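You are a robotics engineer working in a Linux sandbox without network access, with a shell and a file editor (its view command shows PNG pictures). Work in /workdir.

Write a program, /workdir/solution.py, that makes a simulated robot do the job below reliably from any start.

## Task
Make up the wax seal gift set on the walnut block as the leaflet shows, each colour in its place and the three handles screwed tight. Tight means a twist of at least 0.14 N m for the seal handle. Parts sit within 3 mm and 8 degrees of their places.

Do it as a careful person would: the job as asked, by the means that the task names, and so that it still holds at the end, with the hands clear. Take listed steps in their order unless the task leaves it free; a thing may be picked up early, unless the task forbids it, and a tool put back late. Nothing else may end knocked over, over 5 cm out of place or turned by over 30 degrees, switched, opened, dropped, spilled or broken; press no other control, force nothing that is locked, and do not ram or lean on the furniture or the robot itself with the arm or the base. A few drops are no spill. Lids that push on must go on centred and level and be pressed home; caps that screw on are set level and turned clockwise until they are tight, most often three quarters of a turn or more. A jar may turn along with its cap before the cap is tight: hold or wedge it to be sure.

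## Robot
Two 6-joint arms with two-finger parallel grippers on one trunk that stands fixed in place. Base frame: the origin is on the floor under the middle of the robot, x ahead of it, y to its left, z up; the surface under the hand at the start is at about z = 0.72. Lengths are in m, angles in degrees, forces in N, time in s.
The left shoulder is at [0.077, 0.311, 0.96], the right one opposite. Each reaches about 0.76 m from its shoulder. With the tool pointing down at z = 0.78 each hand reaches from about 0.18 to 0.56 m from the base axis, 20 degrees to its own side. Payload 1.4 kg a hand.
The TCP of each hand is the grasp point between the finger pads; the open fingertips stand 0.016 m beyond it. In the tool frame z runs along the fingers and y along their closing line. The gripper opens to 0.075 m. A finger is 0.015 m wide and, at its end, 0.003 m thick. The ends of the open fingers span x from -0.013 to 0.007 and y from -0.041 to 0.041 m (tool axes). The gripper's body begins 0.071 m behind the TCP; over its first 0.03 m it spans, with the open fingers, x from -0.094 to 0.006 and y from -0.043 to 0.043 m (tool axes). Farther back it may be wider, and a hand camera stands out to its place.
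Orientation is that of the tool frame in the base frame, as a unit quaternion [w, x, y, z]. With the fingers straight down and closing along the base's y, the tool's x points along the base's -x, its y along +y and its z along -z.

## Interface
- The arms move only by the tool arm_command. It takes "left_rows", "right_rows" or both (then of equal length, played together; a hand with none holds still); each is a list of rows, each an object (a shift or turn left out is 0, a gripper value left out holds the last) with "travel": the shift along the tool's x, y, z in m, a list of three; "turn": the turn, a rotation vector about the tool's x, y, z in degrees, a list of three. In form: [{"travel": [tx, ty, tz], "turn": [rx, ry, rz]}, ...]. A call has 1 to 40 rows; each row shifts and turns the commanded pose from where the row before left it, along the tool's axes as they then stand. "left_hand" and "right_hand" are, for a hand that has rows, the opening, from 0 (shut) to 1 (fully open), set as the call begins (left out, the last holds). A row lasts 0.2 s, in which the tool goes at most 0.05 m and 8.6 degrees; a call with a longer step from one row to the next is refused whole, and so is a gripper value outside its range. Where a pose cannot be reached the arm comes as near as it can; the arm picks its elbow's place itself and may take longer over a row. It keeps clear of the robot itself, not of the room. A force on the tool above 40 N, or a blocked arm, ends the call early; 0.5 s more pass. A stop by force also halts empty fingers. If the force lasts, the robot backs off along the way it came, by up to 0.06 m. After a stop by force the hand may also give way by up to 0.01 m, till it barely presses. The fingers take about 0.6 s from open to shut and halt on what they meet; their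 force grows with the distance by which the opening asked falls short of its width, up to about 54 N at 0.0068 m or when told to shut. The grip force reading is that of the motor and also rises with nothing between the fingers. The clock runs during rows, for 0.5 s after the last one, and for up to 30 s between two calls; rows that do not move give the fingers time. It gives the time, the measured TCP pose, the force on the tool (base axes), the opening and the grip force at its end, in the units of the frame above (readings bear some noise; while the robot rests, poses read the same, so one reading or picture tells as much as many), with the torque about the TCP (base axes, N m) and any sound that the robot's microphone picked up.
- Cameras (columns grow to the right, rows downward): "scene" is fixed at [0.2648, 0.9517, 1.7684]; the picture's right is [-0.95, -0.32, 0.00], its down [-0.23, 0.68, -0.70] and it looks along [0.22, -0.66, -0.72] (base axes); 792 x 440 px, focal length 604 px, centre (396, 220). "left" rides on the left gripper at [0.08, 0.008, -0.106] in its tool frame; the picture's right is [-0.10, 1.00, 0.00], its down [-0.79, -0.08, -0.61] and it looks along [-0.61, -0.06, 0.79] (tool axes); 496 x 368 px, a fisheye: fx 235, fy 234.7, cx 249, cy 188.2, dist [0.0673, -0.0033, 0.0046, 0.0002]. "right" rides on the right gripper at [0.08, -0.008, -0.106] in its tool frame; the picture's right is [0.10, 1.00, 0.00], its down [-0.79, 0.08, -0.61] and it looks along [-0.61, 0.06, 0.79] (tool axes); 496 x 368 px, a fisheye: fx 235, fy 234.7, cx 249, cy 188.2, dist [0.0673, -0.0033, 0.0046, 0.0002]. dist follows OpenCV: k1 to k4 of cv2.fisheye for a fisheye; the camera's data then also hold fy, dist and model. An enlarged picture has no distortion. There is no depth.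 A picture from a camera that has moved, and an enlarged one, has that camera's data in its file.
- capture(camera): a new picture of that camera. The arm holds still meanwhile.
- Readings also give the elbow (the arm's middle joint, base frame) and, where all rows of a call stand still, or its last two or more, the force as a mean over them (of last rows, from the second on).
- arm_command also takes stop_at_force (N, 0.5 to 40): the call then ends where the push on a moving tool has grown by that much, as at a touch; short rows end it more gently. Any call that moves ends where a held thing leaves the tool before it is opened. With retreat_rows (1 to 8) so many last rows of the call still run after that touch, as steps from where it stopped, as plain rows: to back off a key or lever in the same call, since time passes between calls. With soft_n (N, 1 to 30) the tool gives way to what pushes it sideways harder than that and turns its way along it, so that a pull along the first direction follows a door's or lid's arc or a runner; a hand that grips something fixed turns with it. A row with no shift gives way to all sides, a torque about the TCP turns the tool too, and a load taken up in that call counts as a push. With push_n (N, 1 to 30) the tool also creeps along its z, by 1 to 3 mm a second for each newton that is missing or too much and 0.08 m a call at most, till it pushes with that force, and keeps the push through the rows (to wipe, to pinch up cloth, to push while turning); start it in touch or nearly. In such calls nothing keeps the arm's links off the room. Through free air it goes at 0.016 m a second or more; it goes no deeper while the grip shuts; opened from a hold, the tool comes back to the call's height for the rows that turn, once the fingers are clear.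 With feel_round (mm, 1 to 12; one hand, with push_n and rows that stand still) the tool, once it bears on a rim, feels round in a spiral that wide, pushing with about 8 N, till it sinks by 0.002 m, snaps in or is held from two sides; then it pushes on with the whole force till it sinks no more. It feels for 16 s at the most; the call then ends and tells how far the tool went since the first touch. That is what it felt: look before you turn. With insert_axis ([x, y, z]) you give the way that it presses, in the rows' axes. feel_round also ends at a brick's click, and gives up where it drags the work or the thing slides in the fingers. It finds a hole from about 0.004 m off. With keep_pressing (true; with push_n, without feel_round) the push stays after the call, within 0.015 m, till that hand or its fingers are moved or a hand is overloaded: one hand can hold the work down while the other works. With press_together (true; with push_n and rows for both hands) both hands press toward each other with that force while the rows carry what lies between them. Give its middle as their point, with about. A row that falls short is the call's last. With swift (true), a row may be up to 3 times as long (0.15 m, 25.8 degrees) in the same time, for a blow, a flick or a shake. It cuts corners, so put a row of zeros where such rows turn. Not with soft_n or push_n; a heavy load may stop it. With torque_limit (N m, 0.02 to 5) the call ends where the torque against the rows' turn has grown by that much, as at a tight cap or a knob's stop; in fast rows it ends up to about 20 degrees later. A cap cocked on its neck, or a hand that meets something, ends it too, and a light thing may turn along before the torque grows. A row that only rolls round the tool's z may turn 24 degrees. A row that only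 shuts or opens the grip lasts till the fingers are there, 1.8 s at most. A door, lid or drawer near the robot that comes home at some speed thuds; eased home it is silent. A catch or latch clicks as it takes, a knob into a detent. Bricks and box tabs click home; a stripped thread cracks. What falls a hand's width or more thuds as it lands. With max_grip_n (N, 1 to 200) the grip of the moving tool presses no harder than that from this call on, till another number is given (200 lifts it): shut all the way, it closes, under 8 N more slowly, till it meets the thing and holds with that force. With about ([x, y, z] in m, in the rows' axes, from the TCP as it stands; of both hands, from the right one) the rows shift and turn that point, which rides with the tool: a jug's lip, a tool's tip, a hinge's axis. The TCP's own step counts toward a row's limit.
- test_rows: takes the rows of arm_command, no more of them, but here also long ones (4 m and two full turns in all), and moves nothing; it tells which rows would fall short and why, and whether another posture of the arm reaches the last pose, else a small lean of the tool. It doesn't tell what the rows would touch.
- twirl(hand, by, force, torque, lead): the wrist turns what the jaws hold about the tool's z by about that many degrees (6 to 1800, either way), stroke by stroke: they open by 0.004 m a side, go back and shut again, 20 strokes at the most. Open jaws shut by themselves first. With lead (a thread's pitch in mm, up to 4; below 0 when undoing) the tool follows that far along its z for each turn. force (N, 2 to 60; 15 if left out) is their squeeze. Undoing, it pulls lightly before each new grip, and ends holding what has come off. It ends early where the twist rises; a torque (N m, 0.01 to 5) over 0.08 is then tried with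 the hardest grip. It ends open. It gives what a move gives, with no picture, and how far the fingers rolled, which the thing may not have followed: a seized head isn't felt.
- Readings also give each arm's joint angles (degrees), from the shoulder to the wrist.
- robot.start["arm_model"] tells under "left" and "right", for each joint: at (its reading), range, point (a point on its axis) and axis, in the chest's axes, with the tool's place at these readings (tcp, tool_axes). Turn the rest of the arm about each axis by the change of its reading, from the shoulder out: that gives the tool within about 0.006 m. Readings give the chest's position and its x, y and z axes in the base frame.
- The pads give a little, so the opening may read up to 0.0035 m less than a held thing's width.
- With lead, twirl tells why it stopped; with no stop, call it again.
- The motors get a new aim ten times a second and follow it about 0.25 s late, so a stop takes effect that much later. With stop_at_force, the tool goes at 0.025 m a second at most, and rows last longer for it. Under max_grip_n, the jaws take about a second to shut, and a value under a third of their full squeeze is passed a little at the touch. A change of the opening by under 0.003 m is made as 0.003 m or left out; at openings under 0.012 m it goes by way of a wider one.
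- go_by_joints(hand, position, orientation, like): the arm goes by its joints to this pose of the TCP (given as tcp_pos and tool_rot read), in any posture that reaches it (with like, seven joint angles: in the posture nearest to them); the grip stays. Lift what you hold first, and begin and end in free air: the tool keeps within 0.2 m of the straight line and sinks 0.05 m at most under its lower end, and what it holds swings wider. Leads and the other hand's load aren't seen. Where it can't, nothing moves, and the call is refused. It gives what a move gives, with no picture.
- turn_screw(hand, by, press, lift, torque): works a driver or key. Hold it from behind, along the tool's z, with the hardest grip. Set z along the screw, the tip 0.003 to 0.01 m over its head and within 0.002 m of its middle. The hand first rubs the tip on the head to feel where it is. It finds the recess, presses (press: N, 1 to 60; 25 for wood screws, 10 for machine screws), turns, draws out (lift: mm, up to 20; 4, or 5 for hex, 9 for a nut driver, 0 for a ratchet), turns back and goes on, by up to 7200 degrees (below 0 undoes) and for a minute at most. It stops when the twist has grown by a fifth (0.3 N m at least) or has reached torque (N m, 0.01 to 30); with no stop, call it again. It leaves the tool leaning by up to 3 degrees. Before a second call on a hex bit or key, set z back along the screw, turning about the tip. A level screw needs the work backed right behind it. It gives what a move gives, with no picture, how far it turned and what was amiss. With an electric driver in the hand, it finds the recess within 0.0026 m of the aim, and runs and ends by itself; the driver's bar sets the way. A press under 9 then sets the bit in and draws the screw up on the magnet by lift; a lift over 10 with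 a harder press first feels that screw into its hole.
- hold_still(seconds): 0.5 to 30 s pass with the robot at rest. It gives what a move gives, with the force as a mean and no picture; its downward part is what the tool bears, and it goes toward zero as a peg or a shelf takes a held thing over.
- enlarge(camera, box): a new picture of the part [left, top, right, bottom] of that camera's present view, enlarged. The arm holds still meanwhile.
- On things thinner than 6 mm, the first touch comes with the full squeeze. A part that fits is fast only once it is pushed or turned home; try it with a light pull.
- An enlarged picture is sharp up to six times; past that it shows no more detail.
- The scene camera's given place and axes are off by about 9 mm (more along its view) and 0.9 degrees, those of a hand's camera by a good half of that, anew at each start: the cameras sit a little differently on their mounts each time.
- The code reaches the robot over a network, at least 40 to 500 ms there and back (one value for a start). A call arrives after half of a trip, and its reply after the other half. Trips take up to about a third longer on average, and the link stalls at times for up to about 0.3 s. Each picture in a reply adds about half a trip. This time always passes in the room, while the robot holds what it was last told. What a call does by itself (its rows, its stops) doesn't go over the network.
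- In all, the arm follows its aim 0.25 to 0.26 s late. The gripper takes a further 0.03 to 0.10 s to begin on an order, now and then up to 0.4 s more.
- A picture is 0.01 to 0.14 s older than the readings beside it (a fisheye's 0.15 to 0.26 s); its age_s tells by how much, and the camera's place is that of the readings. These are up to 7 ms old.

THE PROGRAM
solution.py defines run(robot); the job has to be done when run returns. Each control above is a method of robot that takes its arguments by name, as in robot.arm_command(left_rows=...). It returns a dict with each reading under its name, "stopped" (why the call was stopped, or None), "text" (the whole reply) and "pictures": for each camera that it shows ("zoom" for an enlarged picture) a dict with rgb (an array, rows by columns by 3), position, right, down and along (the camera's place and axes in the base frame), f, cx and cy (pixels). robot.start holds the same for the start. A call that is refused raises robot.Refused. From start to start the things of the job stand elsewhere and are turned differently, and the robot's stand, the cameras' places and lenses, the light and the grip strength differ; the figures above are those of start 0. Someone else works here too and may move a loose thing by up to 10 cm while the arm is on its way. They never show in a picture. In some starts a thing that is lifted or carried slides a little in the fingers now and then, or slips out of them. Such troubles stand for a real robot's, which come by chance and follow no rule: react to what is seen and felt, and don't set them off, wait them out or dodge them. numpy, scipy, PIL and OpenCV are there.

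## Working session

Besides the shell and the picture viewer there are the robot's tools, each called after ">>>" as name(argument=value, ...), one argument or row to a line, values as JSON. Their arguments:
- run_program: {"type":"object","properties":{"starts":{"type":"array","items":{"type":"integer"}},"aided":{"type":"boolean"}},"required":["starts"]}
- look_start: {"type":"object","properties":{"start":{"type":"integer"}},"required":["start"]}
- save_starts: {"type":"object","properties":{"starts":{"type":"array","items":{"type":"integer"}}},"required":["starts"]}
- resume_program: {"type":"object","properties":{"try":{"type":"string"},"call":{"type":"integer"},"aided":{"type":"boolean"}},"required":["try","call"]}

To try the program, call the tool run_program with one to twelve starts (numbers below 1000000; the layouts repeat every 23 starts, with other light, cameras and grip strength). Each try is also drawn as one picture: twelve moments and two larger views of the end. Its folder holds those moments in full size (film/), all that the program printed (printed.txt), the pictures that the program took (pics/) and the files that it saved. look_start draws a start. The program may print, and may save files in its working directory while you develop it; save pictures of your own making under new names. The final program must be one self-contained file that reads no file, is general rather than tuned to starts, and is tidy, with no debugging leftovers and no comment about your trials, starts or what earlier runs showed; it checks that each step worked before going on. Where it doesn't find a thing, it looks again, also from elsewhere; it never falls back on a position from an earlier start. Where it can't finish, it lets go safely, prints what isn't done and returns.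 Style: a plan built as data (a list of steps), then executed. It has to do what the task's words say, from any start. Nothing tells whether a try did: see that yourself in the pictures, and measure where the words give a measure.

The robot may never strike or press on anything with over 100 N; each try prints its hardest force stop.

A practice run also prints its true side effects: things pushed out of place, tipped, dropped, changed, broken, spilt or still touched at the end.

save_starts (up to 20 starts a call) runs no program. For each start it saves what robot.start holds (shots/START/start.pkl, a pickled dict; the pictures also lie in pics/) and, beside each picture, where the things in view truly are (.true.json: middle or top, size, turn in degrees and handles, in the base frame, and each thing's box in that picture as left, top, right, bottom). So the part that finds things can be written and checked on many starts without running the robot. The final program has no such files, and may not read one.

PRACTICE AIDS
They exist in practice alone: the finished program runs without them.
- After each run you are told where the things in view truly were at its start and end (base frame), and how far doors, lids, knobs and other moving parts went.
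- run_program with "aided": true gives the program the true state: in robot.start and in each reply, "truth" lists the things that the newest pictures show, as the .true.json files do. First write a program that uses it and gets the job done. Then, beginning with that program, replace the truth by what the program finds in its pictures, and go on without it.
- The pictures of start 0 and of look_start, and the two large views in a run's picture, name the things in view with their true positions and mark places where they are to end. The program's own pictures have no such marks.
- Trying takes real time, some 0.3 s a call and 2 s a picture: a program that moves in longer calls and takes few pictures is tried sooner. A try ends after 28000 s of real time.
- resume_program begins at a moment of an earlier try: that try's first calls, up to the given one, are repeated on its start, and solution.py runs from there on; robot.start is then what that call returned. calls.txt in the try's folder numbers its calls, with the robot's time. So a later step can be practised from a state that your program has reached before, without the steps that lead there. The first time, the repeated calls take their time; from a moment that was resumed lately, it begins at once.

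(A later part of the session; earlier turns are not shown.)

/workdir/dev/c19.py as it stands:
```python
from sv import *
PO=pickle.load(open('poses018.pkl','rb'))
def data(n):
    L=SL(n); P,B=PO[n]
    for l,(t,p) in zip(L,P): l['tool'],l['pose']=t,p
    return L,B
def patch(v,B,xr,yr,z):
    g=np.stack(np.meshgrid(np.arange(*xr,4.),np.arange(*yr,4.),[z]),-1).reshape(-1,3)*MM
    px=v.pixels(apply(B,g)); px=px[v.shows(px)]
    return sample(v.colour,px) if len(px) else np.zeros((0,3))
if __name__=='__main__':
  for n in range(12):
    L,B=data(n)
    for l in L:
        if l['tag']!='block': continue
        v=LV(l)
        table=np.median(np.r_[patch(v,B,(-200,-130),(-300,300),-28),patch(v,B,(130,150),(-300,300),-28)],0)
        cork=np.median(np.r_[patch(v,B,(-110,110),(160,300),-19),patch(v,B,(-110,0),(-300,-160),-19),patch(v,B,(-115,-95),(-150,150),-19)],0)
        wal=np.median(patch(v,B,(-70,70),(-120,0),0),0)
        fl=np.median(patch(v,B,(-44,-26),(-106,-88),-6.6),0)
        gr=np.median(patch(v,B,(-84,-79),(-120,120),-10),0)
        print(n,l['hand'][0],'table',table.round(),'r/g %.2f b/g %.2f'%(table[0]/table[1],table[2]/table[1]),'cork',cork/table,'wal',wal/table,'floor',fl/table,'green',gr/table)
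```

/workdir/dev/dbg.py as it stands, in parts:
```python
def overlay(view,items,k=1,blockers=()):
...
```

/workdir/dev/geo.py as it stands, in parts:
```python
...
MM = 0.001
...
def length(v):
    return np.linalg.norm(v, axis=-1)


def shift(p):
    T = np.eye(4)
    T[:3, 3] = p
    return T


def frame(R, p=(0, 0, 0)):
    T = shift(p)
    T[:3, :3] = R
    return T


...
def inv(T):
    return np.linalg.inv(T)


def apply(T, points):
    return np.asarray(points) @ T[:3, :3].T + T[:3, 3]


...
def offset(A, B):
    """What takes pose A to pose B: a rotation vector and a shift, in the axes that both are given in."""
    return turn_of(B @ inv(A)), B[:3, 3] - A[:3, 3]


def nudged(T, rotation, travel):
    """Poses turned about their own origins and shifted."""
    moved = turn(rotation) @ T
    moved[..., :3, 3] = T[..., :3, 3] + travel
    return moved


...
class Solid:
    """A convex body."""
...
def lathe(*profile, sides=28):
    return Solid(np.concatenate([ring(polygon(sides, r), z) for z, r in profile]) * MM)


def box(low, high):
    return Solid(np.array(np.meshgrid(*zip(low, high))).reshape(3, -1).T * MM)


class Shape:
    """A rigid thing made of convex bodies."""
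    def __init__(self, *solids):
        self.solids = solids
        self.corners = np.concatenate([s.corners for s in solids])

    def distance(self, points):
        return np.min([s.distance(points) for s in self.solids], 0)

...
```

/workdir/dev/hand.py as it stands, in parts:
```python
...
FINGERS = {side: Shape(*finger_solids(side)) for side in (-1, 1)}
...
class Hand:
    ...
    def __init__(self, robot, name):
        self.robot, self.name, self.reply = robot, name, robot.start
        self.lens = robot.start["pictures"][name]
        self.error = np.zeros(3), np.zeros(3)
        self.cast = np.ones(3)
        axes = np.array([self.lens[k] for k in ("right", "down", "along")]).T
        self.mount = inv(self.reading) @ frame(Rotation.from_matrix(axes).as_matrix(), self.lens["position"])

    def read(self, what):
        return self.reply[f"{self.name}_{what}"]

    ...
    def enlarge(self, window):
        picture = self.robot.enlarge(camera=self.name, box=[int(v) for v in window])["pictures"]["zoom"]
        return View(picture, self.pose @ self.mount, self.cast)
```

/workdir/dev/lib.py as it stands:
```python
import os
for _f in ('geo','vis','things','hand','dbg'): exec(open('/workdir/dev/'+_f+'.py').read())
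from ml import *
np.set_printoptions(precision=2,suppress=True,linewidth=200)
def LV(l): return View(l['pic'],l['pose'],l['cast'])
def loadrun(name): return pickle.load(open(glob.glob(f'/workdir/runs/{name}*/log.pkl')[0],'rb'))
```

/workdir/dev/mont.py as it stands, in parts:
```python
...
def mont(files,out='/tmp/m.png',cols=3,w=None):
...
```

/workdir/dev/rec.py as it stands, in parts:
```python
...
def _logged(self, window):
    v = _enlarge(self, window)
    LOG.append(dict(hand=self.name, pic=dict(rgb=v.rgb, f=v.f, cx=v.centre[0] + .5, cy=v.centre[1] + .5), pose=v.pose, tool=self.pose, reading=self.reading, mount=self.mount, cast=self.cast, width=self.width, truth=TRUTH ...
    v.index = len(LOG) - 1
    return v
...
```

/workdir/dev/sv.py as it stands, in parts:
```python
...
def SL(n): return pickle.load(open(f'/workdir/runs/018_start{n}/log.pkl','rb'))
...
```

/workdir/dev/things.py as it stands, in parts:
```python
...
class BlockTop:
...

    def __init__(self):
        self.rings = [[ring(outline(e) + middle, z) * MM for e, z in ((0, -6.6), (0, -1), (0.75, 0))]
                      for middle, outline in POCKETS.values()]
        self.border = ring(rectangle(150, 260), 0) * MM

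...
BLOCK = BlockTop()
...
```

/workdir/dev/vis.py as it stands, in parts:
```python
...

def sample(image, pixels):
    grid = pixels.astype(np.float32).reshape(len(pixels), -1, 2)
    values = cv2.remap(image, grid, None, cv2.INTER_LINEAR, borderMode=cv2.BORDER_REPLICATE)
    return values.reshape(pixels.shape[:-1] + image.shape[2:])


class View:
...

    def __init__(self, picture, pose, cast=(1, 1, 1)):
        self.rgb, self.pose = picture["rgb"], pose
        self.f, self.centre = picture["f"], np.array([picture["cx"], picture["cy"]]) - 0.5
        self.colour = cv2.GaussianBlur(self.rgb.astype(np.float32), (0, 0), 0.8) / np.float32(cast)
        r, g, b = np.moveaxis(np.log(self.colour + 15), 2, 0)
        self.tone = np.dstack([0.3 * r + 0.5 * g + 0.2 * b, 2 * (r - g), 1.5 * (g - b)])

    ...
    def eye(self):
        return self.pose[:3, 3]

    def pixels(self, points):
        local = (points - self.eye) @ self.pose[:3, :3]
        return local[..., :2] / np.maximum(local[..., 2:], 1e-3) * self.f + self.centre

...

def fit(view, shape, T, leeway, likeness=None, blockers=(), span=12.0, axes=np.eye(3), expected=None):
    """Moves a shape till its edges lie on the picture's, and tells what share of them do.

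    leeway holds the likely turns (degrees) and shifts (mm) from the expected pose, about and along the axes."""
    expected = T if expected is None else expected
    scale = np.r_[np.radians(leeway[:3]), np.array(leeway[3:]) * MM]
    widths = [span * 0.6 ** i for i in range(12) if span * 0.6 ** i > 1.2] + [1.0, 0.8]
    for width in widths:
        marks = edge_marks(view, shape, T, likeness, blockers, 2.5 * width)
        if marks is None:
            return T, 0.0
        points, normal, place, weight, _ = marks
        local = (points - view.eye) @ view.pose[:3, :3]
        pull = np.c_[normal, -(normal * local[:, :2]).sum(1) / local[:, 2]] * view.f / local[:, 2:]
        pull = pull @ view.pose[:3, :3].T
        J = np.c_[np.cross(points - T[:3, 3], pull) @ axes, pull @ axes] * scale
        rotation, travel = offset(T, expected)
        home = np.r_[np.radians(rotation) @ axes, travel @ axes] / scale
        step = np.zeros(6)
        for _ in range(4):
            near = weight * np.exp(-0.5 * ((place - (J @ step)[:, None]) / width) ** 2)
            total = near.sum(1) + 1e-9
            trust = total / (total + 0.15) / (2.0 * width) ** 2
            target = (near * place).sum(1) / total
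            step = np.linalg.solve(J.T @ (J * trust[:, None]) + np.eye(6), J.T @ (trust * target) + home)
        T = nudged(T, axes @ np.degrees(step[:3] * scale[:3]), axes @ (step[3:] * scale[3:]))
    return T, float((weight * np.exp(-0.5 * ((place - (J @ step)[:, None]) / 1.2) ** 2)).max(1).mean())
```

View /tmp/m.png

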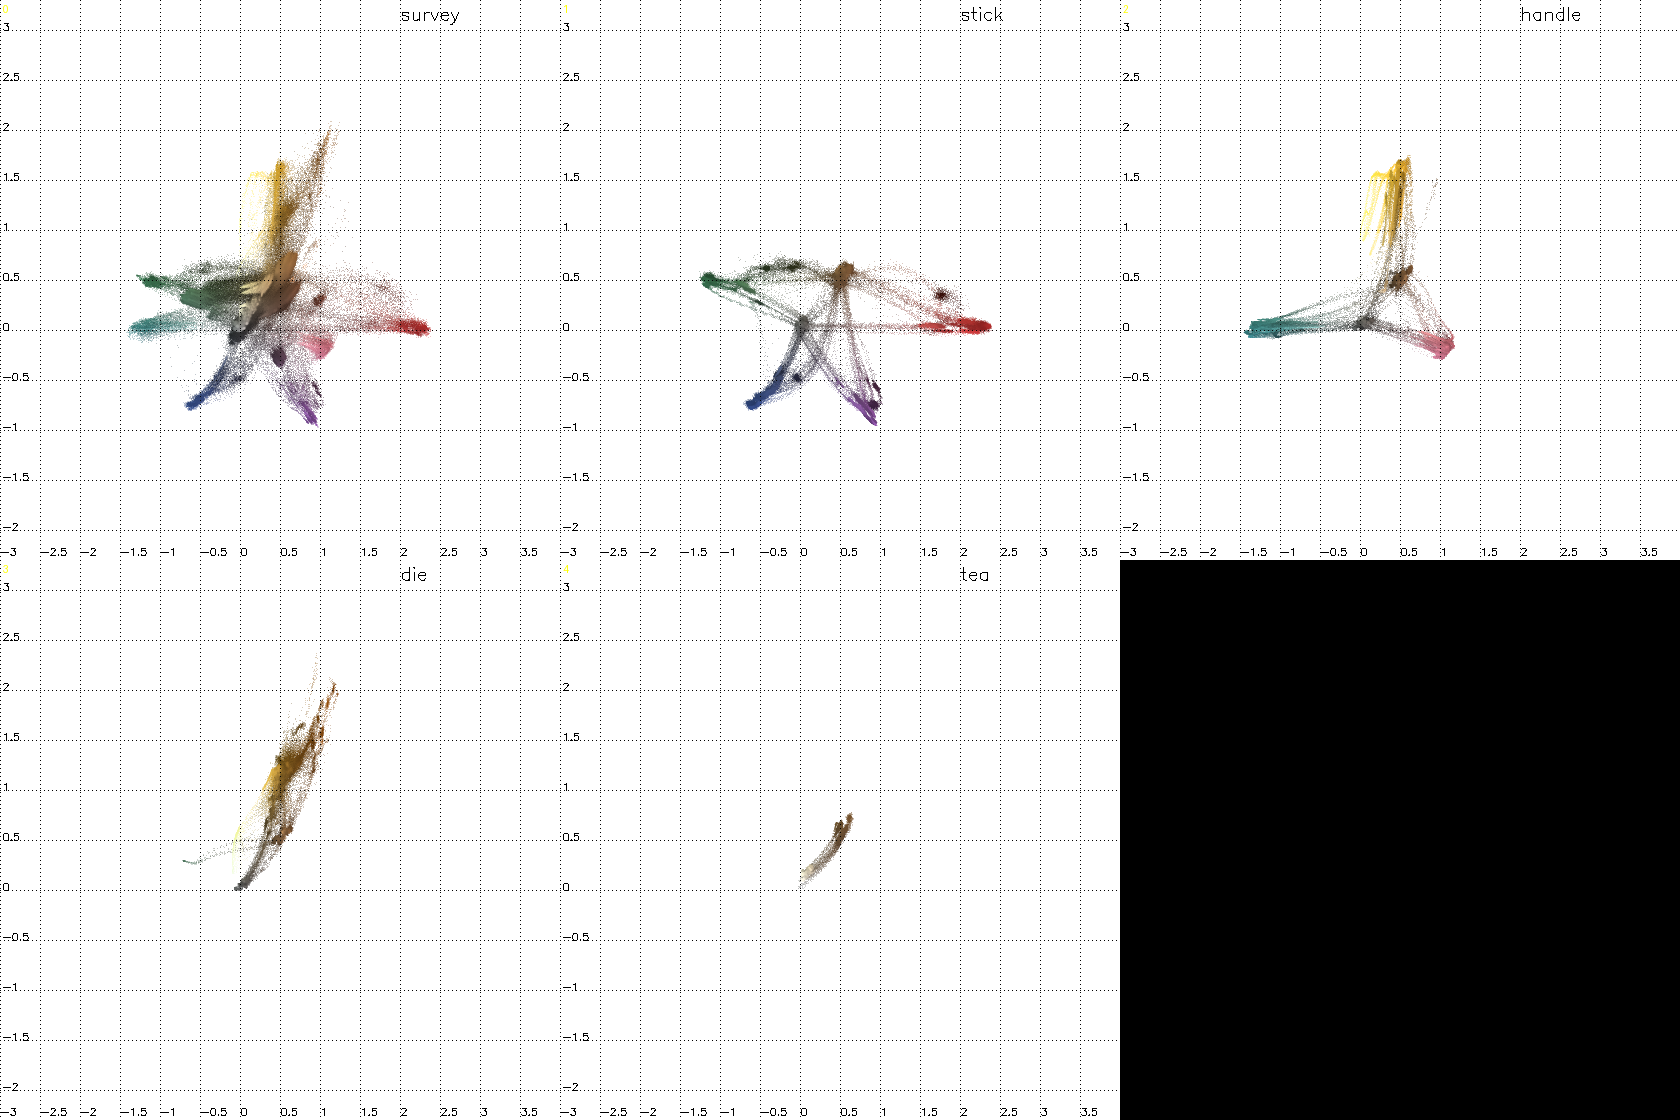

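```bash
cd /workdir/dev; mkdir -p old; cp geo.py vis.py things.py hand.py xl.py rec.py old/; mv c[0-9].py c1[0-368].py e[1-469].py t1.py explib.py grid.py kin.py old/ 2>/dev/null; python - <<'E'
from c19 import *
for n in range(12):
    L=SL(n); B=PO[n][1]; s='%d B(%.3f,%.3f) '%(n,B[0,3],B[1,3])
    for t in sorted(L[0]['all'],key=lambda t:t['name']):
        if any(k in t['name'] for k in ('seal die','wax stick','tea light','seal handle')) and t['centre'][0]<.8:
            c=(np.array(t['centre'])-B[:3,3])*1000
            s+=' %s(%d,%d,%d)t%d'%({'sealing wax stick':'S','tea light':'T','seal handle':'H','triangular seal die':'D3','square seal die':'D4','hexagonal seal die':'D6'}[t['name']],*c.round(),t['tilt'])
    print(s)
E
cat ml.py
```

```text
0 B(0.515,0.025)  D6(-102,-180,-7)t0 H(-56,-320,-7)t83 H(131,-336,-12)t97 H(-12,-238,-5)t81 S(62,216,-12)t0 S(93,305,-12)t0 S(1,398,-22)t90 S(-59,200,-12)t0 D4(98,-279,-7)t0 T(-116,129,-11)t0 D3(112,-95,-7)t0
1 B(0.515,0.025)  D6(95,-304,-7)t0 H(-126,-162,-10)t75 H(-138,-306,-14)t94 H(-16,-373,-10)t101 S(-17,285,-12)t0 S(47,353,-12)t0 S(-73,198,-12)t0 S(-137,374,-21)t0 D4(116,-388,-16)t0 T(31,212,-11)t0 D3(-26,-176,-7)t0
2 B(0.515,0.075)  D6(-137,-36,-16)t0 H(147,-265,-13)t94 H(133,-371,-10)t74 H(-74,-292,-7)t83 S(56,361,-12)t0 S(7,236,-12)t0 S(118,293,-12)t0 S(80,192,-12)t0 D4(47,-392,-16)t0 T(-62,246,-11)t0 D3(-111,-183,-7)t0
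3 B(0.515,0.125)  D6(86,-219,-7)t0 H(-121,-364,-9)t103 H(-35,-235,-7)t83 H(145,-84,-14)t94 S(-46,242,-12)t0 S(-85,383,-14)t9 S(-131,46,-22)t90 S(68,312,-12)t0 D4(103,-313,-7)t0 T(46,212,-11)t0 D3(-147,-231,-21)t90
4 B(0.515,-0.075)  D6(-69,-207,-7)t0 H(148,-188,-16)t83 H(-226,-58,-16)t83 H(25,-242,-1)t84 S(-144,188,-22)t90 S(-25,207,-12)t0 S(112,306,-12)t0 S(-88,385,-21)t0 D4(-33,-351,-7)t0 T(16,393,-20)t0 D3(-138,-82,-16)t0
5 B(0.515,-0.075)  D6(99,-289,-7)t0 H(87,-221,-7)t83 H(-126,-231,-10)t75 H(-51,-342,-7)t83 S(-55,390,-21)t0 S(79,376,-13)t15 S(-89,154,-12)t0 S(-23,288,-12)t0 D4(113,-211,-7)t0 T(-139,261,-20)t0 D3(-6,-257,-7)t0
6 B(0.515,0.025)  D6(81,-381,-10)t41 H(-121,-263,-9)t103 H(-8,-299,-7)t83 H(22,-199,-3)t78 S(110,175,-12)t0 S(-9,222,-12)t0 S(-136,357,-21)t0 S(48,334,-12)t0 D4(-2,-378,-9)t32 T(65,190,-11)t0 D3(141,-232,-21)t90
7 B(0.515,-0.025)  D6(-1,-385,-11)t20 H(123,-257,-10)t101 H(130,-93,-12)t96 H(46,-427,-16)t83 S(-79,270,-12)t0 S(-137,139,-22)t90 S(-68,379,-13)t11 S(-119,-7,-12)t0 D4(-127,-387,-16)t0 T(88,356,-11)t0 D3(-73,-358,-7)t0
8 B(0.515,0.025)  D6(133,-64,-11)t23 H(-96,-299,-7)t83 H(-85,-245,-7)t84 H(14,-295,-5)t93 S(-97,278,-12)t0 S(-2,247,-12)t0 S(-15,342,-12)t0 S(-140,370,-21)t0 D4(-92,-391,-16)t0 T(89,239,-11)t0 D3(113,88,-7)t0
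9 B(0.515,0.025)  D6(-87,-173,-7)t0 H(-12,-270,-5)t91 H(-27,-181,-7)t83 H(222,-78,-16)t84 S(15,305,-12)t0 S(-133,174,-14)t13 S(-140,376,-22)t90 S(-48,367,-12)t0 D4(98,-288,-7)t0 T(45,350,-11)t0 D3(-144,97,-16)t0
10 B(0.515,0.125)  D6(-137,-340,-16)t0 H(73,-434,-16)t83 H(199,-158,-16)t84 H(-128,-44,-12)t97 S(-50,290,-12)t0 S(-21,203,-12)t0 S(-134,220,-14)t9 S(-140,94,-14)t8 D4(-118,-164,-7)t0 T(-8,368,-11)t0 D3(-68,-370,-7)t0
11 B(0.565,0.125)  D6(-54,-165,-7)t0 H(-3,-293,-7)t84 H(-138,-393,-16)t83 H(165,-226,-16)t84 S(-139,236,-22)t90 S(-18,195,-12)t0 S(-6,388,-14)t8 S(79,377,-13)t12 D4(-106,-96,-7)t0 T(-61,379,-14)t22 D3(-134,4,-11)t20
import sys,glob,pickle
from mont import mont
def load(n,k=0):
    d=sorted(glob.glob(f'/workdir/runs/{int(n):03d}_*'))[k]
    return pickle.load(open(d+'/log.pkl','rb'))
if __name__=='__main__':
    L=load(sys.argv[1])
    idx=[int(a) for a in sys.argv[2].split(',')]
    mont([L[i]['pic']['rgb'] for i in idx],cols=int(sys.argv[3]) if len(sys.argv)>3 else 3,w=int(sys.argv[4]) if len(sys.argv)>4 else None,out=sys.argv[5] if len(sys.argv)>5 else '/tmp/m.png')
```

```bash
cd /workdir/dev; python - <<'E'
s=open('vis.py').read()
s=s.replace('''def sample(image, pixels):''','''# Where each colour lies in the plane of red over green and green over blue.
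PALETTE = {
    "plain": [(0, 0.05), (0.3, 0.4), (0.55, 0.55), (0.62, 0.65), (0.65, 0.3), (1.0, 0.35), (-0.2, 0.2)],
    "frame": [(-0.6, 0.32), (-0.35, 0.35)],
    "red": [(2.1, 0.05), (1.65, 0.05), (1.7, 0.35)],
    "green": [(-1.1, 0.5), (-0.85, 0.5), (-0.45, 0.62), (-0.1, 0.65)],
    "blue": [(-0.6, -0.72), (-0.35, -0.45), (-0.05, -0.48)],
    "purple": [(0.9, -0.85), (0.65, -0.6), (0.95, -0.58)],
    "teal": [(-1.25, 0), (-0.8, 0)],
    "pink": [(1.05, -0.17), (0.8, -0.1)],
    "gold": [(0.5, 1.55), (0.5, 1.1), (0.2, 0.95), (0.8, 1.3), (1.05, 1.9)],
}


def nearness(colour):
    """A table over the colour plane: 1 where this colour is the nearest by far, 0 where another is."""
    grid = np.dstack(np.meshgrid(*[np.arange(-2.5, 2.5, 0.05)] * 2))
    away = {name: length(grid[:, :, None] - np.array(spots)).min(2) for name, spots in PALETTE.items()}
    own = away.pop(colour)
    return np.clip(0.5 + 2 * (np.min(list(away.values()), 0) - own), 0, 1).astype(np.float32)


NEARNESS = {colour: nearness(colour) for colour in PALETTE}


def sample(image, pixels):''')
s=s.replace('''picture, pose, cast=(1, 1, 1)):''','''picture, pose):''')
s=s.replace('''        self.colour = cv2.GaussianBlur(self.rgb.astype(np.float32), (0, 0), 0.8) / np.float32(cast)
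        r, g, b = np.moveaxis(np.log(self.colour + 15), 2, 0)
''','''        r, g, b = np.moveaxis(np.log(cv2.GaussianBlur(self.rgb.astype(np.float32), (0, 0), 0.8) + 15), 2, 0)
''')
s=s.replace('''    def pixels(self, points):''','''    def likeness(self, colour):
        bright = self.tone[..., 0]
        if colour == "pale":
            return np.clip(2 * (bright - np.percentile(bright, 25) - 0.15), 0, 1)
        if colour == "white":
            tint = length(self.tone[..., 1:] - np.float32([0.1, 0.15]))
            return np.clip(5 * (bright - np.median(bright) - 0.15), 0, 1) * np.clip(2.7 - 9 * tint, 0, 1)
        like = sample(NEARNESS[colour], (self.tone[..., 1:] + 2.5) / 0.05)
        return np.maximum(like, np.float32(0.55) * (self.rgb[..., 1] > 245)) if colour == "gold" else like

    def pixels(self, points):''')
s=s.replace('''span=12.0, axes=np.eye(3), expected=None):''','''span=12.0, axes=np.eye(3), expected=None, pivot=None):''')
s=s.replace('''    leeway holds the likely turns (degrees) and shifts (mm) from the expected pose, about and along the axes."""
    expected = T if expected is None else expected
''','''    leeway holds the likely turns (degrees) and shifts (mm) from the expected pose, about and along the axes
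    through the pivot, a point in the shape's frame."""
    pivot = shift(shape.middle if pivot is None else pivot)
    expected = (T if expected is None else expected) @ pivot
''')
s=s.replace('''        J = np.c_[np.cross(points - T[:3, 3], pull) @ axes, pull @ axes] * scale
        rotation, travel = offset(T, expected)
''','''        J = np.c_[np.cross(points - (T @ pivot)[:3, 3], pull) @ axes, pull @ axes] * scale
        rotation, travel = offset(T @ pivot, expected)
''')
s=s.replace('''        T = nudged(T, axes @ np.degrees(step[:3] * scale[:3]), axes @ (step[3:] * scale[3:]))
''','''        T = nudged(T @ pivot, axes @ np.degrees(step[:3] * scale[:3]), axes @ (step[3:] * scale[3:])) @ inv(pivot)
''')
open('vis.py','w').write(s)
s=open('geo.py').read()
s=s.replace('''        self.corners = np.concatenate([s.corners for s in solids])
''','''        self.corners = np.concatenate([s.corners for s in solids])
        self.middle = (self.corners.min(0) + self.corners.max(0)) / 2
        self.radius = length(self.corners - self.middle).max()
''')
open('geo.py','w').write(s)
s=open('hand.py').read()
s=s.replace("        self.cast = np.ones(3)\n","").replace(", self.cast)",")")
open('hand.py','w').write(s)
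s=open('rec.py').read().replace("cast=self.cast, ","")
open('rec.py','w').write(s)
s=open('lib.py').read().replace(",l['cast'])",")").replace("'hand','dbg')","'hand','see','dbg')")
open('lib.py','w').write(s)
s=open('things.py').read()
s=s.replace('''    def __init__(self):
        self.rings''','''    middle = np.zeros(3)

    def __init__(self):
        self.rings''')
open('things.py','w').write(s)
E
touch see.py; cat > c21.py <<'E'
from c19 import *
BOARD=box((-120,-370,-28),(120,370,-19)); FRAME=box((-88,-143,-19),(88,143,-10)); BL=box((-75,-130,-10),(75,130,0)); STRIP=box((20,-355,-19),(70,-175,-13))
PEGS=[Solid(lathe((-13,3),(-4,3),sides=8).corners+[.045,y*MM,0]) for y in (-200,-265,-330)]
F=Shape(BOARD,FRAME,BL,STRIP,*PEGS)
def blk(l): return [(FINGERS[s],l['tool']@shift(s*Y*l['width']/2)) for s in (-1,1)]
class Both:
    middle=np.zeros(3)
    def edges(s,eye,gap):
        p,a,o=F.edges(eye,gap*2); return [np.concatenate(x) for x in zip((p,a,o&False),BLOCK.edges(eye,gap))]
out=[]
L,B=data(6)
for i in (3,13,14,17,20,21):
    l=L[i]; v=LV(l); T,q=fit(v,Both(),B,[1.5,1.5,1.5,5,5,5],v.likeness('pale'),blk(l),span=16,pivot=apply(inv(B),l['tool'][:3,3]))
    print(i,q,offset(l['tool'],B@inv(T)@l['tool']))
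    out.append(overlay(v,[(Both(),T,(0,255,0))],blockers=blk(l)))
mont(out,cols=3)
E
python c21.py
```

```text
3 0.6170642716399851 (array([ 1.07, -1.17,  0.26]), array([-0.,  0.,  0.]))
13 0.5372114948461209 (array([ 0.68, -0.5 , -0.31]), array([-0.,  0., -0.]))
14 0.52710932020124 (array([ 2.37, -0.19, -0.38]), array([-0.  ,  0.01,  0.  ]))
17 0.504159955047031 (array([ 2.39,  0.73, -0.41]), array([-0.01,  0.01, -0.  ]))
20 0.39348230177486626 (array([ 0.6 ,  1.18, -0.6 ]), array([0.  , 0.01, 0.01]))
21 0.5765768778064464 (array([1.63, 0.19, 0.07]), array([-0.,  0., -0.]))
```

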